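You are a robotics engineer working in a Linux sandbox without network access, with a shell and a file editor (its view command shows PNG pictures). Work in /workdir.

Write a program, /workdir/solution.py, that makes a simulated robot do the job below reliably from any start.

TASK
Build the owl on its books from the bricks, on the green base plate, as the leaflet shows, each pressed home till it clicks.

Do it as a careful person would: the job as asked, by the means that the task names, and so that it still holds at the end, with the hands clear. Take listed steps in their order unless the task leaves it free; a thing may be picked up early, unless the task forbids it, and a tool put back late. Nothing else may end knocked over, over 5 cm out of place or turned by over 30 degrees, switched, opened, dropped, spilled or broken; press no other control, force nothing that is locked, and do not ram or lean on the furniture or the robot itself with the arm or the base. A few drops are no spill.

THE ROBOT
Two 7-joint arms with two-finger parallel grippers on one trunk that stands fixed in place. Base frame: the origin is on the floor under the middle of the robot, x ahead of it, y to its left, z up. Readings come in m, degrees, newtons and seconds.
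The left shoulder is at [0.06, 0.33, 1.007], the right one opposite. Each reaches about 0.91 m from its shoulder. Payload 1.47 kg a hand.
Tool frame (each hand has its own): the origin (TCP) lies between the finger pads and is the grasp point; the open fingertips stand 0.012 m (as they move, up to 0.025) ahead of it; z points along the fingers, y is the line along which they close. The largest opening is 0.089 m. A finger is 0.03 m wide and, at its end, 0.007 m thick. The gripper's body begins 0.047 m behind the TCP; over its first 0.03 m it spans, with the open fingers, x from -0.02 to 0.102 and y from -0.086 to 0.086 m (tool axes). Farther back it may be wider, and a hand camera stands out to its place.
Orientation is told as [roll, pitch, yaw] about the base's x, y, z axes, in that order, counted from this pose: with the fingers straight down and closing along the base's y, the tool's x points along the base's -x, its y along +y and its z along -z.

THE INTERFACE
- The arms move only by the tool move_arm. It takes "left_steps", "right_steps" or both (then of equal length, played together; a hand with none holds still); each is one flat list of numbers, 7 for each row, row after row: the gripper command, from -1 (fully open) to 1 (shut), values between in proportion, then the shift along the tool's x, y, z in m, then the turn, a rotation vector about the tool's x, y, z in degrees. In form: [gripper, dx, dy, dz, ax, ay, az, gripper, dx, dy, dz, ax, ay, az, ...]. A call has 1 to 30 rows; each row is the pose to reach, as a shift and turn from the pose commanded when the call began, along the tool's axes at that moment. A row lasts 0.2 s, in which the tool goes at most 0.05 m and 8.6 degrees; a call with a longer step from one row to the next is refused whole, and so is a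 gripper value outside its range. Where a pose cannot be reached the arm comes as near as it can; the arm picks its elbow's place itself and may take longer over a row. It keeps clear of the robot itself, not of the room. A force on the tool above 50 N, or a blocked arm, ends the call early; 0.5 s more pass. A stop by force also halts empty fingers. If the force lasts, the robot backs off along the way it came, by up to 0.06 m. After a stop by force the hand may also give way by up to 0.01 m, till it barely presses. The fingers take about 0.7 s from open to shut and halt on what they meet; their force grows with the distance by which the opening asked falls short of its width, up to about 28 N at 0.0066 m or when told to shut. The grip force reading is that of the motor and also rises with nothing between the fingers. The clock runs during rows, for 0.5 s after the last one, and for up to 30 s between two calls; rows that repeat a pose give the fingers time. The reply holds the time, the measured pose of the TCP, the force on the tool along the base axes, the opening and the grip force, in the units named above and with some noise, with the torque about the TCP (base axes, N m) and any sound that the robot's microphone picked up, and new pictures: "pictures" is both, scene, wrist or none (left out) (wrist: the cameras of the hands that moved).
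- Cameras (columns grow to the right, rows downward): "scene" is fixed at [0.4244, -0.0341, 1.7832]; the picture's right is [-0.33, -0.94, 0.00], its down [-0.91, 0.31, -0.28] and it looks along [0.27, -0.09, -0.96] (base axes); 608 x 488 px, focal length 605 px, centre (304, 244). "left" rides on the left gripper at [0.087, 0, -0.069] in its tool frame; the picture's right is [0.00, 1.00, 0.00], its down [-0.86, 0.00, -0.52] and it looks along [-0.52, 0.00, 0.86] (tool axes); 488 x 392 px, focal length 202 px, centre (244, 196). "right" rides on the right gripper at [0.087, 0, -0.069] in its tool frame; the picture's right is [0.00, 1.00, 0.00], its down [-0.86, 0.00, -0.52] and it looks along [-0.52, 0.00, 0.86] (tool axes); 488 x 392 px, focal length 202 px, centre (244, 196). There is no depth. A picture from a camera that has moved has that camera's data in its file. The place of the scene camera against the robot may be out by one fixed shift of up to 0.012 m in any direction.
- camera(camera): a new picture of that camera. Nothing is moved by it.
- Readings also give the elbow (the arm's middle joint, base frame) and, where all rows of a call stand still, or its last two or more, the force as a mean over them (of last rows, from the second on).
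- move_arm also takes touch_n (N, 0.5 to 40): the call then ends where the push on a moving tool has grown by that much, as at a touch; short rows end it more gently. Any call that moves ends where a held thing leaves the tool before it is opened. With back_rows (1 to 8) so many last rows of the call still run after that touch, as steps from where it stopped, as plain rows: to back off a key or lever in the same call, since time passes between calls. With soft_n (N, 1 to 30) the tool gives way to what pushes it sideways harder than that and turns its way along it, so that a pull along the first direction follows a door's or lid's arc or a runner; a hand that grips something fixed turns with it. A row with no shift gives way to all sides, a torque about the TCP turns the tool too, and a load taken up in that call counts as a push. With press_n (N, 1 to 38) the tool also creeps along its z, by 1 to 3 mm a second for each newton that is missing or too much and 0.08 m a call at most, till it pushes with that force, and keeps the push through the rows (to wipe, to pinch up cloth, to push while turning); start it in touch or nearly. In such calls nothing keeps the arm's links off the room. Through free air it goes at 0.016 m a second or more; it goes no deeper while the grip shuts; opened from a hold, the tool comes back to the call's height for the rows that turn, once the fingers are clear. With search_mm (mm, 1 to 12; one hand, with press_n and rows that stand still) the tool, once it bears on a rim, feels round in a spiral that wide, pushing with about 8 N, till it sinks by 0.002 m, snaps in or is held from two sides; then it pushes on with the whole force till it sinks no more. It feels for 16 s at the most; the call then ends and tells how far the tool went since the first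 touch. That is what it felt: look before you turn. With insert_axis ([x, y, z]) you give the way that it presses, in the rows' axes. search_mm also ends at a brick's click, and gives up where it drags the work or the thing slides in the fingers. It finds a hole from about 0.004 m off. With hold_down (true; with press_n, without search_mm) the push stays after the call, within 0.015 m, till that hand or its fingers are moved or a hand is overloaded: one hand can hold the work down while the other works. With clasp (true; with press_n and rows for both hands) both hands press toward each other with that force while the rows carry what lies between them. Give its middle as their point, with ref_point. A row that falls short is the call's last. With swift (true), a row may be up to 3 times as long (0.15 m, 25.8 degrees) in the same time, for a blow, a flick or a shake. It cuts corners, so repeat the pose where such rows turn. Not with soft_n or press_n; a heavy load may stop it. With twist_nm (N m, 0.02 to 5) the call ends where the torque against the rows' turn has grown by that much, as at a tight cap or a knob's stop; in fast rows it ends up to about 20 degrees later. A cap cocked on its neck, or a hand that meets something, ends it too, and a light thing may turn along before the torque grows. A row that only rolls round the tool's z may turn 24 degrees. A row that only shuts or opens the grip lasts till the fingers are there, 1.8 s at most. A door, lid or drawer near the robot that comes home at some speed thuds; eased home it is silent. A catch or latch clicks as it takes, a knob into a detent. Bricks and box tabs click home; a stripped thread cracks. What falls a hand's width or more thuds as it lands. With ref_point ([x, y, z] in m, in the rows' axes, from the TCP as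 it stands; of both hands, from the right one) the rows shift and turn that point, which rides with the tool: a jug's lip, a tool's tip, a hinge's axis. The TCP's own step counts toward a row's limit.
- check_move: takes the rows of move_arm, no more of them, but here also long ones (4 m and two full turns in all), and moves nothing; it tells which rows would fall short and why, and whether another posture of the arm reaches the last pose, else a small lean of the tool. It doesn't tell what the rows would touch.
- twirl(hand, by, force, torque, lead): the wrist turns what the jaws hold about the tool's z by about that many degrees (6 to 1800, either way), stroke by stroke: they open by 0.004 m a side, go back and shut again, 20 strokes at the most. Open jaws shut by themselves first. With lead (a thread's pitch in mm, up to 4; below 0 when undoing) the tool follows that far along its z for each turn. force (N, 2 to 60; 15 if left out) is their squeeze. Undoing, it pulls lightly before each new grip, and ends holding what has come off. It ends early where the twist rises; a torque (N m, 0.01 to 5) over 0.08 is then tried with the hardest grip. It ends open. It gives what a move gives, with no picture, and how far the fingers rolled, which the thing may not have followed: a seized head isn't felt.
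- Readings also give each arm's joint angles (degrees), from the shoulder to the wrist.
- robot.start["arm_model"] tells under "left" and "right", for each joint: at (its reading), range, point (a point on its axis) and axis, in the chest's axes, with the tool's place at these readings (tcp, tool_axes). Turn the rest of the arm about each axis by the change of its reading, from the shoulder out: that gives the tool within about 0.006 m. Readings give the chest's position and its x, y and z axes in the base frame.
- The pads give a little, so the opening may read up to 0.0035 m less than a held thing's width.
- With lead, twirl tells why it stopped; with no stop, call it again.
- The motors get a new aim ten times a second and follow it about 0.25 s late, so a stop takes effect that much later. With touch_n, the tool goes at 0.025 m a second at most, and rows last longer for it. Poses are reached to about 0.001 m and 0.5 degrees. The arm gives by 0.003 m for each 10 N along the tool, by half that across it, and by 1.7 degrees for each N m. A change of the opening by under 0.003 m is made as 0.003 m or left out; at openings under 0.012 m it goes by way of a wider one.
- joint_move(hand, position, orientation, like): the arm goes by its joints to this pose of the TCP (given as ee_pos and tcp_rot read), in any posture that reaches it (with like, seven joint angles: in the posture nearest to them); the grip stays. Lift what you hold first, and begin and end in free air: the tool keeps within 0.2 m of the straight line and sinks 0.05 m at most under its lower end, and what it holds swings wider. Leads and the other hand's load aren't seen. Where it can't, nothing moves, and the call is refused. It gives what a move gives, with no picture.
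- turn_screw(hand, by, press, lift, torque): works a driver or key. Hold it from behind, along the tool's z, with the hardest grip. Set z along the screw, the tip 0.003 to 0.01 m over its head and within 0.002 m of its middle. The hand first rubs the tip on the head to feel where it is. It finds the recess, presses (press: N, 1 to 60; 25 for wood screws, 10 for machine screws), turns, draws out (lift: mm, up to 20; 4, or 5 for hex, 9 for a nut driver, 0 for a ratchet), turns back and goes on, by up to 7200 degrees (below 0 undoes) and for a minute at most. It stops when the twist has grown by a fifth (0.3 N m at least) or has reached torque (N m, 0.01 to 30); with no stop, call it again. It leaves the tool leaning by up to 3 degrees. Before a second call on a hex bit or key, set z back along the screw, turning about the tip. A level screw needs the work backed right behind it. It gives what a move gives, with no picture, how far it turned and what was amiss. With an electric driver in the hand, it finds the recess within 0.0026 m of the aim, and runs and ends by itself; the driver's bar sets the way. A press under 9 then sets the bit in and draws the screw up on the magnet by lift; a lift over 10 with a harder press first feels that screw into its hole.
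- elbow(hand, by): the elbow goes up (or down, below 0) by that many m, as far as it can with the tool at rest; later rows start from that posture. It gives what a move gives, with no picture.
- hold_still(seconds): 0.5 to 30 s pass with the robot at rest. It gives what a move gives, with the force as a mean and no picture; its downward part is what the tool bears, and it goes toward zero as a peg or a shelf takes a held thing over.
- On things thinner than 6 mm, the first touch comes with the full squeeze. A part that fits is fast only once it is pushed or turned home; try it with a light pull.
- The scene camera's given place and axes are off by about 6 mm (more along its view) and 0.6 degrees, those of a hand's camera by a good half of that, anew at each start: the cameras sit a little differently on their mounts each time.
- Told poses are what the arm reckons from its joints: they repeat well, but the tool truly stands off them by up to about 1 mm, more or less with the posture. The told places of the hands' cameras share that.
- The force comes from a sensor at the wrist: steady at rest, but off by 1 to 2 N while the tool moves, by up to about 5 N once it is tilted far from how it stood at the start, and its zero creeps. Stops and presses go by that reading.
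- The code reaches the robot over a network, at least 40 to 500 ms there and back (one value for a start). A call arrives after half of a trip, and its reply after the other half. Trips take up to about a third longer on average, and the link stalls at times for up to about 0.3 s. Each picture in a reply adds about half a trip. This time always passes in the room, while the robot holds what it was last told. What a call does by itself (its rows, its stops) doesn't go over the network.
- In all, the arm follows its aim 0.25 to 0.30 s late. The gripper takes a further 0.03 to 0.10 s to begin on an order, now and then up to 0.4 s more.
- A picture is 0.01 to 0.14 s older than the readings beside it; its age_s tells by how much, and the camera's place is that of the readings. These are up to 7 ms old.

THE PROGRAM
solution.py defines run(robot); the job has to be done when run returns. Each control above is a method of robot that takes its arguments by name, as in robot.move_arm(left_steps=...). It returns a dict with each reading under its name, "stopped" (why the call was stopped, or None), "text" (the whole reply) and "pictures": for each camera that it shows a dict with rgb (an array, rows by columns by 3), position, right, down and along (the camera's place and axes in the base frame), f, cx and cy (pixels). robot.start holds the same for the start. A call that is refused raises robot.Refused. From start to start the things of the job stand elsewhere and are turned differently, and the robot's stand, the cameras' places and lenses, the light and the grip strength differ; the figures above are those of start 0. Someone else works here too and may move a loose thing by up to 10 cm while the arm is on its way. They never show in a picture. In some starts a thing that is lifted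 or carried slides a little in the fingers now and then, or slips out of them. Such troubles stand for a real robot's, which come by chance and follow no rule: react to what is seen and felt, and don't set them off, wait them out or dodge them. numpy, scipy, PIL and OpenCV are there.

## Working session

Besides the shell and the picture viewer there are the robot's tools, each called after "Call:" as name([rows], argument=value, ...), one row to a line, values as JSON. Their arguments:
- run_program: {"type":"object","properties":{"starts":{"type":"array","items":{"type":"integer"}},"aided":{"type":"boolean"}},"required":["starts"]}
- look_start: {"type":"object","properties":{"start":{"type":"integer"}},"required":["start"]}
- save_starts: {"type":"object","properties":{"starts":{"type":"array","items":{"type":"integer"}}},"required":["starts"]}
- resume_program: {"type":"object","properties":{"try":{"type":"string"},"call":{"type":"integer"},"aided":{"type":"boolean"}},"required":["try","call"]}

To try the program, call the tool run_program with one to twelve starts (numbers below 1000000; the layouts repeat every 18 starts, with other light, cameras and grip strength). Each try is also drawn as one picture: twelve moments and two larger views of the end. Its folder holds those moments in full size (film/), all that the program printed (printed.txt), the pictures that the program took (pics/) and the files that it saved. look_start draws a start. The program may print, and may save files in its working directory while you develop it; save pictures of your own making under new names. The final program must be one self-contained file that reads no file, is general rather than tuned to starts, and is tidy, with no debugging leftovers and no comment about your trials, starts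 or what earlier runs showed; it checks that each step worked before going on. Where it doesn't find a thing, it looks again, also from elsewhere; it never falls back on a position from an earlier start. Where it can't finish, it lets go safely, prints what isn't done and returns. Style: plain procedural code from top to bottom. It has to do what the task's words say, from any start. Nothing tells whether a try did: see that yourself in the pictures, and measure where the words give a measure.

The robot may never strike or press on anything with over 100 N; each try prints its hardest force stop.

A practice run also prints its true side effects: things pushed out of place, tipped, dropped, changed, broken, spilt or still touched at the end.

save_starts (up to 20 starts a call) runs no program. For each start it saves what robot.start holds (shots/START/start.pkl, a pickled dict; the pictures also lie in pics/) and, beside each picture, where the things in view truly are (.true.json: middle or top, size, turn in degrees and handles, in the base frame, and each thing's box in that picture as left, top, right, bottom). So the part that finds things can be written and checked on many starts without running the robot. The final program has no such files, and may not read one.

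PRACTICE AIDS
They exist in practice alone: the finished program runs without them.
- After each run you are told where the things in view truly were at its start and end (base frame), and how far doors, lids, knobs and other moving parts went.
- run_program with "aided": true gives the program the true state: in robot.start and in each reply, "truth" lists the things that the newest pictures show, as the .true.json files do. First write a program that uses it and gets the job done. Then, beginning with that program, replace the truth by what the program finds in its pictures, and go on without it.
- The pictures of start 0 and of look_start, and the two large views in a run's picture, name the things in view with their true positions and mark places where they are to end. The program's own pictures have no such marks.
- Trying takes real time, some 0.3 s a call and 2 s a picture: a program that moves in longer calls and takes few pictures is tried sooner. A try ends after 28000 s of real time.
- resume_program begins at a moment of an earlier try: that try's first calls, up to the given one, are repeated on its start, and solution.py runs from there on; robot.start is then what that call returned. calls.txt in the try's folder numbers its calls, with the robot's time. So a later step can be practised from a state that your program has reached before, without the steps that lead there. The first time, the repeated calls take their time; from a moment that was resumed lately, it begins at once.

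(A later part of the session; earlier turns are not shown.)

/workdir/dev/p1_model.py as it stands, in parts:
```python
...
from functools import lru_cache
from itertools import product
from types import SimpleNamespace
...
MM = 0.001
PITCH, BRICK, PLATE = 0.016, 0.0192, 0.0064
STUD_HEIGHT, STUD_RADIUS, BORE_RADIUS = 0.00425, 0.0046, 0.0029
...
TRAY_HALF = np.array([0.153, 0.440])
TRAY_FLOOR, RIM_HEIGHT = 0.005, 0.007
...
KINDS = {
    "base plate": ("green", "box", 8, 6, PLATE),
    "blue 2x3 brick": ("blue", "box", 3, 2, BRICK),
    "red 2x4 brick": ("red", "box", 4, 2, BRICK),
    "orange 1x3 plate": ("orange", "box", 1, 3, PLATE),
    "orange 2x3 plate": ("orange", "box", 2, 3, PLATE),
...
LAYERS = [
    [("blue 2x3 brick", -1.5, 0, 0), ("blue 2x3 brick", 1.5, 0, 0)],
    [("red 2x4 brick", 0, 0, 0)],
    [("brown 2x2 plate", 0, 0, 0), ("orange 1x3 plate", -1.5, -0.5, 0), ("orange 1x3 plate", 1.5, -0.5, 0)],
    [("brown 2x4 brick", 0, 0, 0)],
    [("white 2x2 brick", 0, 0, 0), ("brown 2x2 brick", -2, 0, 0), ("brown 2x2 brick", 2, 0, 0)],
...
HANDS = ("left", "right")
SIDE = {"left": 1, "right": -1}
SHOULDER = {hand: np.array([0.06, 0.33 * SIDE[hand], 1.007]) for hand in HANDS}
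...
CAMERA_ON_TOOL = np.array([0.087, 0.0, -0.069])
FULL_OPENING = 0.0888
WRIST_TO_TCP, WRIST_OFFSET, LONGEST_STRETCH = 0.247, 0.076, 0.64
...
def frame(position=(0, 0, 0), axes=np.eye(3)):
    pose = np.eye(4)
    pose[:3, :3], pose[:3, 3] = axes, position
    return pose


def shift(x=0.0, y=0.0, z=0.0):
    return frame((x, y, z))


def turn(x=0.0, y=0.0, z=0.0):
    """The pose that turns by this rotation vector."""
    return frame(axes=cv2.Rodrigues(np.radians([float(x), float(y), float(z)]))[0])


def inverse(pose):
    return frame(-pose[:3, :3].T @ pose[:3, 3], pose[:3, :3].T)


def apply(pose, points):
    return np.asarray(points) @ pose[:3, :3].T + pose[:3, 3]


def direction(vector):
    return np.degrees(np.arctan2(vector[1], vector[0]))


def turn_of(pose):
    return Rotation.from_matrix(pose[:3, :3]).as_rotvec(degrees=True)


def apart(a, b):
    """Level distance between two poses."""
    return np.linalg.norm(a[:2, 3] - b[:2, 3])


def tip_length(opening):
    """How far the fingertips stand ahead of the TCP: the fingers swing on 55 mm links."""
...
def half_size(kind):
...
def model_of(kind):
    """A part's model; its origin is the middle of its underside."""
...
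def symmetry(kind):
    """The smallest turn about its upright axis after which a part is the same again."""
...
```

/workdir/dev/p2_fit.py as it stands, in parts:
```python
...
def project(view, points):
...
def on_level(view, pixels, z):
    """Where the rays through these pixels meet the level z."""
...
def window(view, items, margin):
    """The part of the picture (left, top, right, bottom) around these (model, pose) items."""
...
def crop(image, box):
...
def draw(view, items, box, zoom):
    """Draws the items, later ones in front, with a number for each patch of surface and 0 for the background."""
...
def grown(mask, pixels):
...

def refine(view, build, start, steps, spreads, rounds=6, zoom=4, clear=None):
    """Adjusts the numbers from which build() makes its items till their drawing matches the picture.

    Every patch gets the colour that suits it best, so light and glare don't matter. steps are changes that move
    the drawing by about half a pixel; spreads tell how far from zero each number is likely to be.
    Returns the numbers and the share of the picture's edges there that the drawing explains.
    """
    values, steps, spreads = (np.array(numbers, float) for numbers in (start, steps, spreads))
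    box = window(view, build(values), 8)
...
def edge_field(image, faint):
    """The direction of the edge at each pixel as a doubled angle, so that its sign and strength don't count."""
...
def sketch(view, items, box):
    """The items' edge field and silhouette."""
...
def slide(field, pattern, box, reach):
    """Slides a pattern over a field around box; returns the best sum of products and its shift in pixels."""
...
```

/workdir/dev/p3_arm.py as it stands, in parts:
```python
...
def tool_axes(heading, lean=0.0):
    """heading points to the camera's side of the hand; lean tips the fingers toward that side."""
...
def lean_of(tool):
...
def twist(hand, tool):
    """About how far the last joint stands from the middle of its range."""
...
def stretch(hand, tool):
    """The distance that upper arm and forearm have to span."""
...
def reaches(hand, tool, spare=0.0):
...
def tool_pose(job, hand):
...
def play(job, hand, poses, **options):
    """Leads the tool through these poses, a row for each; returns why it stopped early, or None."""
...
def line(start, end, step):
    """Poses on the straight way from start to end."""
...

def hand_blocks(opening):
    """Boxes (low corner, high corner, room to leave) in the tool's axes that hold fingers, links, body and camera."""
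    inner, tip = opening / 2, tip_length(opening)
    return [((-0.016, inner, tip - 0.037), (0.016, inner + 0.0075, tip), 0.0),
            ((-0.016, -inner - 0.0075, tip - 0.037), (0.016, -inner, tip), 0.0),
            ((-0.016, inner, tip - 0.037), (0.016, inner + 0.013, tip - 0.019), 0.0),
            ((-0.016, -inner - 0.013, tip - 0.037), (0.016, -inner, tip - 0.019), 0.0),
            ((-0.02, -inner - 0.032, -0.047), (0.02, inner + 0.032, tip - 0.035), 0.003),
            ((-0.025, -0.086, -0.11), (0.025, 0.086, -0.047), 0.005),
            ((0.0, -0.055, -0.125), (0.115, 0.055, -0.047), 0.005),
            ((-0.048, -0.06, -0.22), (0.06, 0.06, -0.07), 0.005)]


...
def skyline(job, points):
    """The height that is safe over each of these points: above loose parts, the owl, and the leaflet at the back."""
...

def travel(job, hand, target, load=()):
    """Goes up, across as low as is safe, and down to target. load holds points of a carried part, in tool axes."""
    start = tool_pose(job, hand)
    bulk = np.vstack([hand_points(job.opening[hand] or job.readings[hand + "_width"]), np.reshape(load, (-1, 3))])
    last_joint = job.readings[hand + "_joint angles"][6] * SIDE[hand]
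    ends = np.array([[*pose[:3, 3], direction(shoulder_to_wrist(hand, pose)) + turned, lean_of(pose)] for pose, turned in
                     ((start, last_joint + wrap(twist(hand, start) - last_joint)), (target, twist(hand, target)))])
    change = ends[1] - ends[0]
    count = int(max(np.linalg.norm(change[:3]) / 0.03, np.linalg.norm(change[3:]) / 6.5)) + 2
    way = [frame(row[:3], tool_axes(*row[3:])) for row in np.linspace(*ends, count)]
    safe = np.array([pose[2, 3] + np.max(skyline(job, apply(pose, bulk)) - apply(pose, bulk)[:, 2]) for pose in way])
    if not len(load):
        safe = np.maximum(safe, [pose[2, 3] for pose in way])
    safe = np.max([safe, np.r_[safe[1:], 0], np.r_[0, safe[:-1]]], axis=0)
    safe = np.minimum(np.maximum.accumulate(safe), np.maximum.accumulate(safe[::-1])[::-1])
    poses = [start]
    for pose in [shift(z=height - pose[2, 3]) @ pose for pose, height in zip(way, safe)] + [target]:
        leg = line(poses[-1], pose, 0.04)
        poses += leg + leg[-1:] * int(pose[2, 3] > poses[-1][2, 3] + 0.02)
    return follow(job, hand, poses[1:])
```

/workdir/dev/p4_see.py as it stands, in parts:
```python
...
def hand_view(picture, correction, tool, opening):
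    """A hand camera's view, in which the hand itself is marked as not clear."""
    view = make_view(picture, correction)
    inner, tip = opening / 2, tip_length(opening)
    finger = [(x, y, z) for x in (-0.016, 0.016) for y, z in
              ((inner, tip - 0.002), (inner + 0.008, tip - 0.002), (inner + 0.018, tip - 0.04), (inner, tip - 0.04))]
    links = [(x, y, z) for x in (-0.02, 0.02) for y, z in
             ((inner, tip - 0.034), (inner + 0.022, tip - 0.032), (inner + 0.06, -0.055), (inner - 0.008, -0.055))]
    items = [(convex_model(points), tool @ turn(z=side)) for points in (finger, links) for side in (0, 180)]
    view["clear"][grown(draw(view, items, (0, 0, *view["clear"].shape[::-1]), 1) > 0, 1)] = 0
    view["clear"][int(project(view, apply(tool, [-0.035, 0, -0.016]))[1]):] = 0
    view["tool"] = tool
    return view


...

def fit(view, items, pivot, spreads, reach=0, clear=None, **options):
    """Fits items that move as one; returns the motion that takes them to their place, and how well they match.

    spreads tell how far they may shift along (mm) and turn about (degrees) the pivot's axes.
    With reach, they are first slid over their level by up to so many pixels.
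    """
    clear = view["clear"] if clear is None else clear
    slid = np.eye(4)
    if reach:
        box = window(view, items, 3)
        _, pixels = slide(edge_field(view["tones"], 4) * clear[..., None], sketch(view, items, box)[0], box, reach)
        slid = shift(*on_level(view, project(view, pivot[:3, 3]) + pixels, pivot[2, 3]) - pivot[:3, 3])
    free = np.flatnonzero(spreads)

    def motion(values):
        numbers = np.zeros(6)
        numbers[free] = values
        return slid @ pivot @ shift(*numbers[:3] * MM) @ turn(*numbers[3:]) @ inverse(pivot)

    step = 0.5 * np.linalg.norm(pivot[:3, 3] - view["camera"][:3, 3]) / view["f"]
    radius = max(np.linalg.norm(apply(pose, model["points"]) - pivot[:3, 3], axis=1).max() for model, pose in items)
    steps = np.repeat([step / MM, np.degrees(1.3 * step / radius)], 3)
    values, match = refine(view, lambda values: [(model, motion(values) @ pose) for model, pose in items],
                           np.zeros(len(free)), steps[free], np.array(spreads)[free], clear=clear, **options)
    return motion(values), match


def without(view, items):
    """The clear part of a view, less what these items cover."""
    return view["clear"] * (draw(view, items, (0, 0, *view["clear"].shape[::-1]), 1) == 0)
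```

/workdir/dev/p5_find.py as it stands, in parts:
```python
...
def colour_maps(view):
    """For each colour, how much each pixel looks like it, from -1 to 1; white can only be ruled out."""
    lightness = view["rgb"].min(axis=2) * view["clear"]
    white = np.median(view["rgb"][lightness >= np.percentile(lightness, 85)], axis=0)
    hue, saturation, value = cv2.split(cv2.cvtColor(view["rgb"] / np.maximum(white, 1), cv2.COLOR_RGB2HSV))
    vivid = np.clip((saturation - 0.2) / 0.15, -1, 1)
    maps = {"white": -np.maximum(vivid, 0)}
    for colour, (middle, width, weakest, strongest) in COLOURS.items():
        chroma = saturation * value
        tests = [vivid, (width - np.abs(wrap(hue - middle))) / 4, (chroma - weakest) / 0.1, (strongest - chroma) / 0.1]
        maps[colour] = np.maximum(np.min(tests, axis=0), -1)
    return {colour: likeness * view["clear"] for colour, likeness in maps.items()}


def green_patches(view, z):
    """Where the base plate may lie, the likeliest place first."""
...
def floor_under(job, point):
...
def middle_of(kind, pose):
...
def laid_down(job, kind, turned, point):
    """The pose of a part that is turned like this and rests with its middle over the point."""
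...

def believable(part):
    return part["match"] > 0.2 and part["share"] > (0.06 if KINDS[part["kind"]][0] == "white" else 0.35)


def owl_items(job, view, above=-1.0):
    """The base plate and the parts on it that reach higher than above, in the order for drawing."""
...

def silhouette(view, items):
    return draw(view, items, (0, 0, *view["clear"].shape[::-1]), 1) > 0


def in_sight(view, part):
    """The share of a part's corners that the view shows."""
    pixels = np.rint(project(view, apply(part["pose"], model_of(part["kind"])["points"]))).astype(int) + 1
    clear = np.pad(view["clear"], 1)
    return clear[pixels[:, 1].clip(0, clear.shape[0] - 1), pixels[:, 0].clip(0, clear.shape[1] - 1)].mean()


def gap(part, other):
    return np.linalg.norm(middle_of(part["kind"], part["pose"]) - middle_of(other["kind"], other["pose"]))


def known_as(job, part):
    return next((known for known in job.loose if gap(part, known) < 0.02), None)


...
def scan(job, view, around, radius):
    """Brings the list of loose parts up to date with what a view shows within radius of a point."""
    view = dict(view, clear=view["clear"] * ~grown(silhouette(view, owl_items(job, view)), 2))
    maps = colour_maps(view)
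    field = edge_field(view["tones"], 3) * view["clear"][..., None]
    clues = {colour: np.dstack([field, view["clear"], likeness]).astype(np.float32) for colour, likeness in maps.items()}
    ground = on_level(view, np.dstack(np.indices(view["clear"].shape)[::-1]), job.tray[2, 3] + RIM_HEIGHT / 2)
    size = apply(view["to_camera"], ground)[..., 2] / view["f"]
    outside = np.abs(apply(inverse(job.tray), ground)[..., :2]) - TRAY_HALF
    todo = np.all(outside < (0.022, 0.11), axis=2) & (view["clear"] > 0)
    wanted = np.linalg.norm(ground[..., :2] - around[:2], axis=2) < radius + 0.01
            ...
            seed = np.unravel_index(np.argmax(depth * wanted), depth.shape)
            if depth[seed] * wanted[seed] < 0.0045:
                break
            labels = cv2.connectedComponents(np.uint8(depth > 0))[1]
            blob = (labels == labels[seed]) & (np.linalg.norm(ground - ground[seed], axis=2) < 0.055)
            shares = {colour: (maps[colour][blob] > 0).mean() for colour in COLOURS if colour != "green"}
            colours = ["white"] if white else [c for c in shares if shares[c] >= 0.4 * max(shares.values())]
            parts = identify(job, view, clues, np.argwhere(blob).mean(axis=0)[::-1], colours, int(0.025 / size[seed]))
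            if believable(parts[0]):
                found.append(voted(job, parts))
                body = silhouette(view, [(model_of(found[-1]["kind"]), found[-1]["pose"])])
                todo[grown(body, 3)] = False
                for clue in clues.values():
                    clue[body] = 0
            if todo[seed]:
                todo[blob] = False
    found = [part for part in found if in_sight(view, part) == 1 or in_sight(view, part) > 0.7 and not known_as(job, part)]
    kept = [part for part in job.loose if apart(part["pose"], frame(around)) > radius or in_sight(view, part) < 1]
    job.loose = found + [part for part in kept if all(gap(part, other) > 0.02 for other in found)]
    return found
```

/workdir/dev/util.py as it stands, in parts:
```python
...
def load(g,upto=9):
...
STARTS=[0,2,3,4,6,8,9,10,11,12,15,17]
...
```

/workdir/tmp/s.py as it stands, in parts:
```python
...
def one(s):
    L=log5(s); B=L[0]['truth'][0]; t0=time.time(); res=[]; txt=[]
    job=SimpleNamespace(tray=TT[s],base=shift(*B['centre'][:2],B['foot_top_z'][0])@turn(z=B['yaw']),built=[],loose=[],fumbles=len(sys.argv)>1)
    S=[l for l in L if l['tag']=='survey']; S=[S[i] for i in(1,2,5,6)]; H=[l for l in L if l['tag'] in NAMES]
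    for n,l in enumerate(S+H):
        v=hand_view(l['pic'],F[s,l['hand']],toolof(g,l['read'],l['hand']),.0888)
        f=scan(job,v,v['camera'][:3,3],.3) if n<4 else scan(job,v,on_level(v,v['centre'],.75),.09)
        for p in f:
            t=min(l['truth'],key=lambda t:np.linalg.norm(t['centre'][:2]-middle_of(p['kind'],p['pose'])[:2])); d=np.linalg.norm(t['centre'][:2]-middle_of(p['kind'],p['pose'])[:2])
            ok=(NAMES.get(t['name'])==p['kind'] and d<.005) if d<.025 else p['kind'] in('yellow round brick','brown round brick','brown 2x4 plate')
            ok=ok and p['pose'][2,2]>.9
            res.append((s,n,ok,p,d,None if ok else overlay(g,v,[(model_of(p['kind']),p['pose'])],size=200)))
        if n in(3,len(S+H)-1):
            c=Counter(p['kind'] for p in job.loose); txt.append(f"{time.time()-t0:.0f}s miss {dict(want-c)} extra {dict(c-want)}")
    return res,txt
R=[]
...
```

```bash
cd /workdir && python - <<'E'
s=open('dev/p3_arm.py').read()
a=s.index("def hand_blocks("); b=s.index("def travel(")
s=s[:a]+'''def push(job, hand, force, poses, **options):
    """Pushes straight down with this force while the tool goes through the poses."""
    return play(job, hand, poses, press_n=force, insert_axis=(-tool_pose(job, hand)[2, :3]).tolist(), **options)


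@lru_cache(maxsize=None)
def hand_blocks(width, gap=0.0):
    """The low and the high corners of boxes that hold the hand while each finger closes by gap to this width."""
    inner, outer, tip = width / 2, width / 2 + gap, tip_length(width)
    blocks = [((-0.016, inner, tip - 0.037), (0.016, outer + 0.007, tip)),
              ((-0.016, -outer - 0.007, tip - 0.037), (0.016, -inner, tip)),
              ((-0.016, inner, tip - 0.037), (0.016, outer + 0.014, tip - 0.008)),
              ((-0.016, -outer - 0.014, tip - 0.037), (0.016, -inner, tip - 0.008)),
              ((-0.023, -outer - 0.035, -0.047), (0.023, outer + 0.035, tip - 0.032)),
              ((-0.027, -0.091, -0.11), (0.107, 0.091, -0.043)),
              ((0.0, -0.06, -0.13), (0.12, 0.06, -0.06)),
              ((-0.05, -0.065, -0.22), (0.065, 0.065, -0.075))]
    return np.array(blocks).transpose(1, 0, 2)


@lru_cache(maxsize=None)
def hand_points(width):
    """Points all over the hand, in the tool's axes."""
    return np.array([point for corners in zip(*hand_blocks(width)) for point in product(*np.linspace(*corners, 4).T)])


def backdrop(job, points):
    """How high the leaflet and its neighbours behind the tray may reach at these points."""
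    return job.tray[2, 3] + np.minimum(2 * (apply(inverse(job.tray), points)[:, 0] - TRAY_HALF[0] - 0.035), 0.3)


def lift_needed(job, points):
    """How far these points have to rise to pass over the loose parts, the owl and the leaflet."""
    floor = job.tray[2, 3]
    heights = np.maximum(backdrop(job, points), floor + 0.036)
    for kind, seat in job.built[-1:]:
        near = np.linalg.norm(points[:, :2] - job.base[:2, 3], axis=1) < 0.085
        heights[near] = np.maximum(heights[near], floor + seat[2, 3] + KINDS[kind][4] + 0.018)
    return np.max(heights - points[:, 2])


'''+s[b:]
s=s.replace("safe = np.array([pose[2, 3] + np.max(skyline(job, apply(pose, bulk)) - apply(pose, bulk)[:, 2]) for pose in way])","safe = np.array([pose[2, 3] + lift_needed(job, apply(pose, bulk)) for pose in way])")
s+='''

def park(job, hand):
    rest = frame([0.3, 0.6 * SIDE[hand], 1.08], tool_axes(50 * SIDE[hand]))
    for _ in range(3):
        if np.linalg.norm((tool_pose(job, hand) - rest)[:3, 3]) > 0.02:
            travel(job, hand, rest)


def other(hand):
    return HANDS[hand == "left"]


def go_to(job, hand, target, load=()):
    """Travels with the other arm out of the way; tells whether the tool got there."""
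    park(job, other(hand))
    stopped = travel(job, hand, target, load)
    error = inverse(tool_pose(job, hand)) @ target
    return not stopped and np.linalg.norm(error[:3, 3]) < 0.01 and np.linalg.norm(turn_of(error)) < 5
'''
open('dev/p3_arm.py','w').write(s)

s=open('dev/p4_see.py').read()
a=s.index("def without(")
s=s[:a]+'''def silhouette(view, items):
    return draw(view, items, (0, 0, *view["clear"].shape[::-1]), 1) > 0


def without(view, items):
    """The view, with what these items cover marked as not clear."""
    return dict(view, clear=view["clear"] * ~grown(silhouette(view, items), 2))
'''
s=s.replace("reach=0, clear=None, **options","reach=0, **options").replace("""    clear = view["clear"] if clear is None else clear
""","").replace("* clear[..., None], sketch",'* view["clear"][..., None], sketch').replace("clear=clear, ","")
s=s.replace("grown(draw(view, items, (0, 0, *view[\"clear\"].shape[::-1]), 1) > 0, 1)","grown(silhouette(view, items), 1)")
open('dev/p4_see.py','w').write(s)
s=open('dev/p2_fit.py').read()
s=s.replace(", zoom=4, clear=None)",", zoom=4)").replace('view["clear"] if clear is None else clear','view["clear"]')
open('dev/p2_fit.py','w').write(s)

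s=open('dev/p5_find.py').read()
a=s.index("def silhouette("); b=s.index("def in_sight(")
s=s[:a]+'''def green_showing(view, items, box):
    """Where in box the first item, the base plate, shows from under the others."""
    labels = draw(view, items, box, 1)
    return (labels > 0) & (labels <= len(items[0][0]["shades"]))


def green_overlap(job, view):
    """How well the green in a view agrees with where the base plate is thought to be, from 0 to 1."""
    items = owl_items(job, view)
    box = window(view, items[:1], 15)
    clear = crop(view["clear"], box) > 0
    expected, seen = green_showing(view, items, box) & clear, crop(colour_maps(view)["green"] > 0, box)
    return (expected & grown(seen, 2)).sum() / ((expected | seen & ~grown(expected, 2)).sum() + 1)


def search_base(job, view):
    """Looks for the base plate, with all that stands on it, anywhere in a view; tells whether it is there."""
    earlier = job.base
    clues = np.dstack([edge_field(view["tones"], 3) * view["clear"][..., None], colour_maps(view)["green"]])
    for patch in green_patches(view, earlier[2, 3])[:2]:
        job.base = frame(patch[:3, 3], earlier[:3, :3])
        for yaws, reach in ((range(-90, 90, 6), 60), (range(-9, 10), 15)):
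            results, around = [], job.base
            for yaw in yaws:
                job.base = around @ turn(z=yaw)
                items = owl_items(job, view)
                box = window(view, items[:1], 3)
                pattern = np.dstack([sketch(view, items, box)[0], green_showing(view, items, box)])
                score, pixels = slide(np.float32(clues), np.float32(pattern), box, reach)
                results.append((score, *on_level(view, project(view, around[:3, 3]) + pixels, around[2, 3]), yaw))
            job.base = frame(max(results)[1:4], around[:3, :3]) @ turn(z=max(results)[4])
        motion, match = fit(view, owl_items(job, view), job.base, [5, 5, 1 if job.built else 15, 0, 0, 5], rounds=12)
        job.base = motion @ job.base
        if match > 0.2 and green_overlap(job, view) > 0.75:
            return True
    job.base = earlier
    return False


'''+s[b:]
s=s.replace("""view = dict(view, clear=view["clear"] * ~grown(silhouette(view, owl_items(job, view)), 2))""","view = without(view, owl_items(job, view))")
s=s.replace("""def believable(part):
    return part["match"] > 0.2 and""","""def believable(job, part):
    on_table = abs(apply(inverse(job.tray), middle_of(part["kind"], part["pose"]))[0]) < TRAY_HALF[0] + 0.03
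    return on_table and part["match"] > 0.2 and""").replace("believable(parts[0])","believable(job, parts[0])").replace("else 0.35)","else 0.4)")
s=s.replace("def gap(part, other)","def distance(part, neighbour)").replace('middle_of(other["kind"], other["pose"])','middle_of(neighbour["kind"], neighbour["pose"])').replace("gap(part, known)","distance(part, known)").replace("gap(part, other) > 0.02 for other in found","distance(part, new) > 0.02 for new in found")
open('dev/p5_find.py','w').write(s)
E
cat > dev/p6_plan.py <<'E'


# ---------------------------------------------------------------- choosing grasps and places

@lru_cache(maxsize=None)
def solid_points(kind):
    model = model_of(kind)
    low, high = model["points"].min(axis=0), model["points"].max(axis=0)
    counts = 4 * KINDS[kind][2] + 1, 4 * KINDS[kind][3] + 1
    grid = np.array(list(product(*map(np.linspace, low, high, counts), np.arange(high[2], 0, -0.01))))
    inside = np.all(grid @ model["planes"][:, :3].T + model["planes"][:, 3] < 1e-5, axis=1)
    return np.vstack([grid[inside], model["outline"]])


def rim_points(job):
    sides = [np.linspace(corner * (TRAY_HALF + out), corner * flip * (TRAY_HALF + out), count)
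             for corner in np.array([(1, 1), (-1, -1)]) for flip, count in (((-1, 1), 100), ((1, -1), 290))
             for out in (-0.005, 0.002)]
    return apply(job.tray, np.insert(np.vstack(sides), 2, RIM_HEIGHT, axis=1))


def obstacles(job, around, spared=None):
    """Points of all that a hand may run into near a pose, but for the spared part."""
    things = [(part["kind"], part["pose"]) for part in job.loose if part is not spared]
    things += [(kind, job.base @ seat) for kind, seat in [("base plate", np.eye(4))] + job.built if seat is not spared]
    points = np.vstack([rim_points(job)] + [apply(pose, solid_points(kind)) for kind, pose in things])
    away, above = np.linalg.norm(points[:, :2] - around[:2, 3], axis=1), points[:, 2] - around[2, 3]
    return points[(away < 0.07) & (above > -0.035) | (away < 0.2) & (points[:, 2] > job.tray[2, 3] + 0.012) & (above > -0.02)]


def clearance(job, tool, grasp, points):
    """The least room between the hand and the points, the table or the leaflet."""
    outline = apply(tool, hand_points(grasp["width"]))
    if np.any(outline[:, 2] < np.maximum(backdrop(job, outline), floor_under(job, tool[:3, 3]) - TRAY_FLOOR)):
        return -1.0
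    low, high = hand_blocks(grasp["width"], grasp["gap"])
    local = apply(inverse(tool), points).T[:, None]
    return np.maximum(low.T[..., None] - local, local - high.T[..., None]).max(axis=0).min(initial=1.0)


def closing_lines(kind, pose):
    """The ways to pinch a part: direction, width, the fingertips' heights over its lowest point, and a cost."""
    _, shape, nx, ny, height = KINDS[kind]
    upright, lying = pose[2, 2] > 0.7, abs(pose[2, 2]) < 0.7
    heights = [TIP_ROOM] if height == PLATE else [0.0058, 0.0085, 0.0133] if upright else [0.002, 0.0085]
    if shape == "round":
        angles = [direction(pose[:, 2]) + 90] if lying else direction(pose[:, 0]) + np.arange(0, 180, 15)
        return [(angle, 2 * half_size(kind)[0], heights, 0.0) for angle in angles]
    axes = [axis for axis in (0, 1) if abs(pose[2, axis]) < 0.5]
    if shape == "slope":
        axes = axes[-1:]
    lines = [(direction(pose[:, axis]), 2 * half_size(kind)[axis], heights, 0.3 * (nx, ny)[axis]) for axis in axes]
    if upright and height == PLATE:
        lines += [(direction(pose[:, axis]), ((nx, ny)[axis] - 1) * PITCH + 2 * STUD_RADIUS, [PLATE + 0.0013], 8.0)
                  for axis in axes]
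    return lines


def grasps(kind, pose, leans=(0, 8, -8, 16, -16, 24, 32, 40)):
    """The ways to hold a part that lies at pose, the best first. "hold" is the part's pose in the tool's axes."""
    _, shape, _, _, height = KINDS[kind]
    bottom = apply(pose, model_of(kind)["outline"])[:, 2].min()
    offsets = (0, 0.005, -0.005, 0.0098, -0.0098)[:3 if shape == "round" else 5]
    choices = []
    for (angle, width, heights, cost), side, lean in product(closing_lines(kind, pose), (90, -90), leans):
        axes = tool_axes(angle + side, lean)
        pinch = axes @ [-0.015 * np.clip(lean / 40, -1, 1), 0, tip_length(width)]
        pinch[2] = axes[2, 2] * tip_length(width) - 0.015 * abs(axes[2, 0])
        for offset, (rank, tip_height) in product(offsets, enumerate(heights)):
            point = np.append(middle_of(kind, pose)[:2], bottom + tip_height) + offset * tool_axes(angle + side)[:, 0]
            hold = inverse(frame(point - pinch, axes)) @ pose
            total = cost + (lean / (6 if height == PLATE else 12)) ** 2 + 120 * abs(offset) + 0.8 * rank ** 2
            by_studs = tip_height > height
            choices += [{"hold": hold, "width": width, "gap": gap, "by_studs": by_studs, "cost": total + extra}
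                        for gap, extra in ([(0.0017, 0)] if by_studs else [(0.006, 0), (0.003, 0.7)])]
    return sorted(choices, key=lambda grasp: grasp["cost"])


def effort(job, hand, grasp, pose, points):
    """What it costs the hand to hold a part at pose with this grasp; infinite where it can't."""
    tool = pose @ inverse(grasp["hold"])
    if not (reaches(hand, tool) and reaches(hand, shift(z=0.04) @ tool)):
        return np.inf
    room = clearance(job, tool, grasp, points)
    if room < 0.5 * MM:
        return np.inf
    strain = (twist(hand, tool) / 145) ** 2 * (0.6 + (lean_of(tool) / 20) ** 2) + max(stretch(hand, tool) - 0.62, 0) * 50
    return strain + 600 * max(0.004 - room, 0)


def seatings(kind, pose):
    """The poses in which a part fills the same seat."""
    return [pose @ turn(z=angle) for angle in range(0, 360, symmetry(kind))]


def cheapest(job, choices, stages, hands=HANDS):
    """The best hand and grasp for a row of stages, each a list of poses to choose from and the obstacles there."""
    best = {"total": np.inf}
    for grasp in choices:
        for hand in hands:
            total, poses = grasp["cost"], []
            for options, points in stages:
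                if total < best["total"]:
                    costs = [effort(job, hand, grasp, pose, points) for pose in options]
                    total += min(costs)
                    poses.append(options[np.argmin(costs)])
            if total < best["total"]:
                best = dict(grasp, hand=hand, total=total, poses=poses)
    return best if best["total"] < np.inf else None


def free_spots(job, hands, near, spared=None):
    """Empty places on the tray that these hands reach with the fingers straight down, the best first."""
    cells = np.array(list(product(*[np.arange(0.045 - half, half - 0.044, 0.018) for half in TRAY_HALF], [0])))
    spots = apply(job.tray, cells)
    room = np.linalg.norm(spots - job.base[:3, 3], axis=1) - 0.085
    for part in job.loose:
        if part is not spared:
            away = np.linalg.norm((spots - middle_of(part["kind"], part["pose"]))[:, :2], axis=1)
            room = np.minimum(room, away - np.linalg.norm(half_size(part["kind"])))
    far = np.max([np.linalg.norm((spots - SHOULDER[hand])[:, :2], axis=1) for hand in hands], axis=0)
    costs = np.linalg.norm(spots - near[:3, 3], axis=1) + 15 * np.maximum(0.055 - room, 0) + 2 * np.maximum(far - 0.66, 0)
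    return [spots[index] for index in np.argsort(costs) if room[index] > 0.036 and far[index] < 0.7]


def plan_put_down(job, kind, hand, grasp, lean, spots, spared=None):
    """A pose on the tray at which the hand, leaning like this, can leave the part that it holds."""
    for spot in spots[:60]:
        bearing = direction(spot - SHOULDER[hand])
        turns = [frame(axes=tool_axes(bearing + angle, lean) @ grasp["hold"][:3, :3])
                 for angle in ((50, -50, 90, -90) if abs(lean) < 45 else (0, 25, -25))]
        poses = [laid_down(job, kind, turned, spot) for turned in turns]
        plan = cheapest(job, [grasp], [(poses, obstacles(job, frame(spot), spared))], [hand])
        if plan:
            return plan["poses"][0]
    return None


def plan_shuffle(job, part, builder):
    """A way to set a part down where the building hand gets a good grasp of it; a fallen one is turned up a quarter."""
    kind, pose = part["kind"], part["pose"]
    upright = pose[2, 2] > 0.7
    choices = grasps(kind, pose) if upright else grasps(kind, pose, (-30, -22, 60))
    for grasp in choices:
        lean = lean_of(pose @ inverse(grasp["hold"]))
        grasp["lean"] = lean if upright else lean - np.sign(lean) * (45 if -0.9 < pose[2, 2] < -0.5 else 90)
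    choices = [grasp for grasp in choices
               if upright or tool_axes(0, grasp["lean"])[2] @ grasp["hold"][:3, 2] > pose[2, 2] + 0.5]
    for _ in range(8):
        plan = cheapest(job, choices, [([pose], obstacles(job, pose, part))])
        if plan is None:
            break
        spots = free_spots(job, [builder if upright else plan["hand"]], pose, part)
        spot = plan_put_down(job, kind, plan["hand"], plan, plan["lean"], spots, part)
        if spot is not None:
            return dict(plan, poses=[pose, spot], seats=False)
        choices = [grasp for grasp in choices if abs(grasp["lean"] - plan["lean"]) > 1]
    return None


def plan_move(job, part, seat, hurried):
    """How to bring a part to its seat, or first to a better place; None if there is no way."""
    kind, pose, goal = part["kind"], part["pose"], job.base @ seat
    seating = (seatings(kind, goal), obstacles(job, goal))
    ideal = cheapest(job, [grasp for grasp in grasps(kind, goal) if not grasp["by_studs"]], [([goal], seating[1])])
    if ideal is None:
        return None
    choices = [grasp for grasp in grasps(kind, pose) if pose[2, 2] > 0.7 and not grasp["by_studs"]]
    direct = cheapest(job, choices, [([pose], obstacles(job, pose, part)), seating])
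    direct = direct and dict(direct, seats=True)
    if direct and (hurried or direct["cost"] < ideal["cost"] + 3):
        return direct
    return plan_shuffle(job, part, ideal["hand"]) or direct


def shortfall(base):
    """By how much the two arms, with the fingers straight down, fall short of the owl's top on this base plate."""
    ends = apply(base, [(0.03, 0, 0), (-0.03, 0, 0)])
    return sum(max(np.linalg.norm((ends - SHOULDER[hand])[:, :2], axis=1).max() - 0.675, 0) for hand in HANDS)


def plan_base_move(job):
    """A way to draw the base plate, by the last part on it, to where both arms reach it better."""
    kind, seat = job.built[-1]
    others = np.vstack([rim_points(job)] + [apply(part["pose"], model_of(part["kind"])["outline"]) for part in job.loose])

    def room(base):
        return (np.abs(apply(inverse(base), others)[:, :2]) - half_size("base plate")).max(axis=1).min()

    goals = []
    for x, y, yaw in product(np.arange(-0.2, 0.01, 0.01), np.arange(-0.14, 0.15, 0.01), range(-45, 46, 15)):
        goal = shift(x, y) @ job.base @ turn(z=yaw)
        if shortfall(goal) < shortfall(job.base) - 0.004:
            goals.append((5 * shortfall(goal) + np.hypot(x, y) + abs(yaw) / 1500 + 3 * max(0.022 - room(goal), 0), goal))
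    choices = [grasp for grasp in grasps(kind, job.base @ seat) if not grasp["by_studs"]]
    least = min(room(job.base), 0.006)
    goals = (goal for _, goal in sorted(goals, key=lambda entry: entry[0])
             if room(goal) >= least and all(room(base) >= least for base in line(job.base, goal, 0.015)))
    for goal in islice(goals, 5):
        stages = [([job.base @ seat], obstacles(job, job.base @ seat, seat)), ([goal @ seat], np.empty((0, 3)))]
        plan = cheapest(job, choices, stages)
        if plan:
            return plan
    return None
E
sed -i 's/^from itertools import product/from itertools import islice, product/; s/^FULL_OPENING = 0.0888/FULL_OPENING = 0.0888\nTIP_ROOM = 0.0009/' dev/p1_model.py
cat >> dev/p1_model.py <<'E'


def leaflet_seats():
    """Each part's kind and its pose on the base plate, in the order of building."""
    seats, height = [], PLATE
    for layer in LAYERS:
        seats += [(kind, shift(u * PITCH, v * PITCH, height) @ turn(z=yaw)) for kind, u, v, yaw in layer]
        height += KINDS[layer[0][0]][4]
    return seats
E
sed -i 's/^    return res,txt/    pickle.dump(job,open(f"tmp\/job{s}.pkl","wb")); return res,txt/' tmp/s.py; python tmp/s.py | head -12 | cut -c1-200
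cat > tmp/p.py <<'E'
import sys,os; sys.path.insert(0,'dev'); os.environ['OMP_NUM_THREADS']=os.environ['OPENBLAS_NUM_THREADS']='1'
from util import *
from multiprocessing import Pool
load(globals()); g=globals()
def one(s):
    job=pickle.load(open(f'tmp/job{s}.pkl','rb')); out=[f'{s}:']; t0=time.time(); tm=0
    for n,(kind,seat) in enumerate(leaflet_seats()):
        if n and shortfall(job.base)>.005 and n in(1,2,3,7):
            p=plan_base_move(job)
            if p: b=p['poses'][1]@inverse(job.built[-1][1]); out.append(f"[base {shortfall(job.base)*1e3:.0f}->{shortfall(b)*1e3:.0f} by {apart(b,job.base)*1e3:.0f}]"); job.base=b
            else: out.append('[no base move]')
        part=next((p for p in job.loose if p['kind']==kind),None)
        for k in range(4):
            if not part: break
            t=time.time(); p=plan_move(job,part,seat,k>1); tm=max(tm,time.time()-t)
            if not p: out.append(f'{n}:NONE'); break
            l=lean_of(p['poses'][0]@inverse(p['hold']))
            if abs(l)>1 or not p['seats']: out.append(f"{n}{p['hand'][0]}{l:.0f}{'' if p['seats'] else 'S'}{'P' if p['by_studs'] else ''}")
            if p['seats']: break
            part['pose']=p['poses'][1]
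        job.loose=[p for p in job.loose if p is not part]; job.built.append((kind,seat))
    return ' '.join(out)+f' {time.time()-t0:.0f}s max {tm:.0f}'
for r in Pool(2).map(one,STARTS): print(r)
E
python tmp/p.py
```

```text
0 7s miss {} extra {} 13s miss {} extra {}
2 7s miss {} extra {} 13s miss {} extra {}
3 7s miss {} extra {} 14s miss {} extra {}
4 6s miss {'orange 1x3 plate': 1} extra {} 13s miss {} extra {}
6 7s miss {'orange 1x3 plate': 1, 'brown round brick': 1} extra {} 11s miss {'red 2x4 brick': 1} extra {}
8 6s miss {} extra {} 12s miss {} extra {}
9 7s miss {'brown 2x2 plate': 1} extra {} 12s miss {'red 2x4 brick': 1} extra {}
10 7s miss {} extra {} 13s miss {} extra {}
11 7s miss {} extra {} 14s miss {} extra {}
12 8s miss {} extra {} 15s miss {} extra {}
15 6s miss {'blue 2x3 brick': 1, 'brown 2x2 brick': 1} extra {'brown slope': 1} 12s miss {'blue 2x3 brick': 1, 'brown 2x2 brick': 1} extra {'brown slope': 1}
17 7s miss {} extra {} 13s miss {} extra {'yellow round brick': 1}
0: 0r8 [base 190->0 by 135] 9r-8 13l8 18l-8 19l-8 4s max 0
2: [base 207->59 by 108] [no base move] 2l8 [no base move] 4l8S 5l8 6r8 [no base move] 10r16 12l32S 12r24S 13l24 14l8 17r8 18l8 11s max 2
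3: 4r0S 5l0SP 12l0S 19l-8 5s max 1
4: 0r8 [base 83->0 by 63] 1r16 3r24S 5r0S 6r16 6s max 1
6: [base 73->13 by 67] [no base move] [no base move] 4l16S 5l0SP [no base move] 12:NONE 18l16 19r-8 10s max 1
8: 0r8 [base 192->18 by 130] [no base move] [base 18->6 by 20] 4l16S 5l0SP [no base move] 13l16S 16r8 18l16 9s max 1
9: 5l0S 6r8 10r8 11l0S 16r-8 19l8 4s max 1
10: [base 59->0 by 71] 1r16S 5l0S 6r8 10r8 11l8 12l8 15r16 6s max 1
11: 0r8 [base 48->3 by 32] 1r16S 3r8 6r8 8r16 16r8 18l-8 19l8 4s max 0
12: 11l-8 18l-8 19l8 3s max 1
15: 4l0S 5l8 12r-8 16r-8 4s max 1
17: 2l-8 9r-8 11l-8 19r8 6s max 2
```

```bash
cd /workdir; cat > tmp/q.py <<'E'
exec(open('tmp/p.py').read().split('for r in Pool')[0].replace("            if not p: out.append(f'{n}:NONE'); break","""            if (s,n) in((6,12),(2,13),(2,12)):
                print(s,n,'part',part['pose'][:3,3],direction(part['pose'][:,0]),'base',job.base[:3,3],direction(job.base[:,0]),'tray',apply(inverse(job.tray),part['pose'][:3,3]),apply(inverse(job.tray),job.base[:3,3]))
                goal=job.base@seat; i=cheapest(job,[g for g in grasps(kind,goal) if not g['by_studs']],[([goal],obstacles(job,goal))]); print(' ideal',i and (i['hand'],i['cost'],i['total']),'plan',p and p['cost'])
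                for h in HANDS:
                  for gr in grasps(kind,part['pose'])[:2]:
                    t=part['pose']@inverse(gr['hold']); print('  ',h,round(twist(h,t)),round(stretch(h,t),3),round(clearance(job,t,gr,obstacles(job,part['pose'],part)),4))
            if not p: out.append(f'{n}:NONE'); break"""))
one(6);one(2)
E
python tmp/q.py
```

```text
6 12 part [0.64 0.08 0.75] -24.362165501028908 base [ 0.63 -0.02  0.75] 2.0 tray [-0.07  0.18  0.  ] [-0.07  0.08  0.  ]
 ideal ('right', 1.2, np.float64(1.758766236072347)) plan None
   left 179 0.551 -0.0087
   left -1 0.551 -0.0205
   right 120 0.632 -0.0087
   right -60 0.632 -0.0205
2 12 part [ 0.79 -0.    0.74] 176.10529168254396 base [ 0.64 -0.1   0.74] -93.99999999999999 tray [0.06 0.16 0.  ] [-0.09  0.06  0.  ]
 ideal ('right', 1.2, np.float64(1.8685678651206794)) plan 7.71111111111111
   left 20 0.729 0.0193
   left -160 0.729 0.0145
   right -28 0.727 0.0193
   right 152 0.727 0.0145
2 12 part [ 0.61 -0.23  0.74] -175.29312259768238 base [ 0.64 -0.1   0.74] -93.99999999999999 tray [-0.11 -0.07  0.  ] [-0.09  0.06  0.  ]
 ideal ('right', 1.2, np.float64(1.8685678651206794)) plan 6.576
   left 50 0.711 -0.0106
   left -130 0.711 -0.007
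   right -6 0.487 -0.0106
   right 174 0.487 -0.007
2 12 part [ 0.67 -0.25  0.74] -122.47370167770363 base [ 0.64 -0.1   0.74] -93.99999999999999 tray [-0.05 -0.09  0.  ] [-0.09  0.06  0.  ]
 ideal ('right', 1.2, np.float64(1.8685678651206794)) plan 1.2
   left 101 0.763 -0.0162
   left -79 0.763 0.0206
   right 50 0.536 -0.0162
   right -130 0.536 0.0206
2 13 part [0.81 0.08 0.74] -6.342959788113943 base [ 0.64 -0.1   0.74] -93.99999999999999 tray [0.08 0.24 0.  ] [-0.09  0.06  0.  ]
 ideal ('right', 0.8999999999999999, np.float64(2.875609104809473)) plan 16.9
   left 102 0.721 0.0259
   left -78 0.721 0.0259
   right 55 0.781 0.0259
   right -125 0.781 0.0259
```

```bash
cd /workdir && python - <<'E'
s=open('dev/p3_arm.py').read()
s=s.replace("""              ((-0.027, -0.091, -0.11), (0.107, 0.091, -0.043)),
              ((0.0, -0.06, -0.13), (0.12, 0.06, -0.06)),
""","""              ((-0.027, -body, -0.11), (0.027, body, -0.043)),
              ((0.0, -0.06, -0.11), (0.107, 0.06, -0.043)),
              ((0.0, -0.06, -0.13), (0.12, 0.06, -0.06)),
""").replace("    blocks = [((-0.016, inner","    body = max(outer + 0.046, 0.068)\n    blocks = [((-0.016, inner")
open('dev/p3_arm.py','w').write(s)
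s=open('dev/p6_plan.py').read()
s=s.replace("(lean / (6 if height == PLATE else 12)) ** 2 + 120","abs(lean) * (0.4 if height == PLATE else 0.15) + 120")
s=s.replace("""    room = np.linalg.norm(spots - job.base[:3, 3], axis=1) - 0.085
""","""    to_owl = np.min([np.linalg.norm(spots - base[:3, 3], axis=1) for base in [job.base] + job.base_way], axis=0)
    room = to_owl - 0.085
""").replace("""    costs = np.linalg.norm(spots - near[:3, 3], axis=1) + 15 * np.maximum(0.055 - room, 0) + 2 * np.maximum(far - 0.66, 0)
""","""    excesses = np.maximum([0.055 - room, 0.18 - to_owl, far - 0.66], 0)
    costs = np.linalg.norm(spots - near[:3, 3], axis=1) + np.dot([15, 3, 2], excesses)
""").replace("def free_spots(job, hands,","def free_spots(job, hand,").replace("these hands reach","the hand reaches").replace("np.max([np.linalg.norm((spots - SHOULDER[hand])[:, :2], axis=1) for hand in hands], axis=0)","np.linalg.norm((spots - SHOULDER[hand])[:, :2], axis=1)")
s=s.replace("""    for spot in spots[:60]:
""","""    for spot in spots:
""").replace("""        plan = cheapest(job, [grasp], [(poses, obstacles(job, frame(spot), spared))], [hand])
""","""        poses = [pose for pose in poses if reaches(hand, pose @ inverse(grasp["hold"]))]
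        plan = poses and cheapest(job, [grasp], [(poses, obstacles(job, frame(spot), spared))], [hand])
""")
s=s.replace("def plan_shuffle(job, part, builder):","def plan_shuffle(job, part, builder=None):").replace("""free_spots(job, [builder if upright else plan["hand"]], pose, part)""","""free_spots(job, builder if builder and upright else plan["hand"], pose, part)""")
s=s.replace("""plan_shuffle(job, part, ideal["hand"]) or direct""","""plan_shuffle(job, part, ideal["hand"] if shortfall(job.base) > 0.025 else None) or direct""")
a=s.index("def plan_base_move(")
s=s[:a]+'''def room_around(bases, points):
    """How far the points stay from the base plate in all these poses."""
    return min((np.abs(apply(inverse(base), points)[:, :2]) - half_size("base plate")).max(axis=1).min() for base in bases)


def in_the_way(job, bases):
    return [part for part in job.loose
            if room_around(bases, apply(part["pose"], solid_points(part["kind"])[::3])) < 0.01]


def best_site(job):
    """Where the base plate is best drawn to: in reach of both arms, near by, and with few parts in the way."""
    rim, sites = rim_points(job), [(6 * shortfall(job.base) - 0.03, job.base)]
    for x, y, yaw in product(np.arange(-0.22, 0.01, 0.01), np.arange(-0.2, 0.21, 0.01), range(-45, 46, 15)):
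        site = shift(x, y) @ job.base @ turn(z=yaw)
        cost = 6 * shortfall(site) + np.hypot(x, y) + abs(yaw) / 1500
        if cost < sites[0][0] and floor_under(job, site[:3, 3]) == job.tray[2, 3] and room_around([site], rim) > 0.006:
            sites.append((cost, site))
    sites = sorted(sites, key=lambda entry: entry[0])[:300]
    return min(sites, key=lambda entry: entry[0] + 0.04 * len(in_the_way(job, line(job.base, entry[1], 0.02))))[1]


def plan_base_move(job, site):
    """A way to draw the base plate to site by the last part on it."""
    kind, seat = job.built[-1]
    choices = [grasp for grasp in grasps(kind, job.base @ seat) if not grasp["by_studs"]]
    return cheapest(job, choices, [([job.base @ seat], obstacles(job, job.base @ seat, seat)),
                                   ([site @ seat], np.empty((0, 3)))])


def gets_hemmed_in(job, part):
    """Whether the growing owl would keep the hands from a loose part by the time it is needed."""
    seats = leaflet_seats()
    turn_comes = max(number for number, (kind, _) in enumerate(seats) if kind == part["kind"])
    if apart(part["pose"], job.base) > 0.18 or turn_comes <= len(job.built):
        return False
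    later = SimpleNamespace(**dict(vars(job), built=seats[:turn_comes], loose=[]))
    plan = cheapest(later, grasps(part["kind"], part["pose"], (0, 8, 16)), [([part["pose"]], obstacles(later, part["pose"]))])
    return plan is None or plan["total"] > 6
'''
open('dev/p6_plan.py','w').write(s)
s=open('tmp/p.py').read()
a=s.index("        if n and shortfall"); b=s.index("        part=next(")
s=s[:a]+'''        job.base_way=[]
        if n==1:
            site=best_site(job); job.base_way=line(job.base,site,.02)
            if site is not job.base:
                for part in in_the_way(job,job.base_way):
                    p=plan_shuffle(job,part); out.append('aside' if p else 'NOaside'); part['pose']=p['poses'][1] if p else part['pose']
                p=plan_base_move(job,site)
                if p: out.append(f"[base {shortfall(job.base)*1e3:.0f}->{shortfall(site)*1e3:.0f} by {apart(site,job.base)*1e3:.0f}]"); job.base=site
                else: out.append('[no base move]')
            for part in job.loose:
                if gets_hemmed_in(job,part): p=plan_shuffle(job,part); out.append('hem' if p else 'NOhem'); part['pose']=p['poses'][1] if p else part['pose']
'''+s[b:]
open('tmp/p.py','w').write(s)
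E
python tmp/p.py
```

```text
0: [base 190->0 by 156] 13l8S 4s max 0
2: aside aside [base 207->26 by 142] NOhem 4l16S 5l16S 10r16 12l32S 13l24S 5s max 1
3: 4r0S 5l0SP 12l0S 4s max 1
4: 0r8 [base 83->0 by 71] 1r16 3r24S 5r0S 6r16 5s max 1
6: [base 73->13 by 67] 4l16S 5l0SP 12l16 18l16 4s max 1
8: 0r8 aside [base 192->0 by 136] hem 4l16S 5l0SP 16r8 18l16 5s max 1
9: 5l0S 6r8 11l0S 16r-8 19l8 4s max 1
10: [base 59->0 by 54] 1r24S 5l0S 6r8 10r8 11l-16 15r16S 5s max 1
11: 0r8 [base 48->3 by 32] 1r24S 3r8S 6r8 8r16 18l-8 19l8 4s max 0
12: 11l-8 3s max 0
15: 4l0S 5l8S 4s max 1
17: 6s max 2
```

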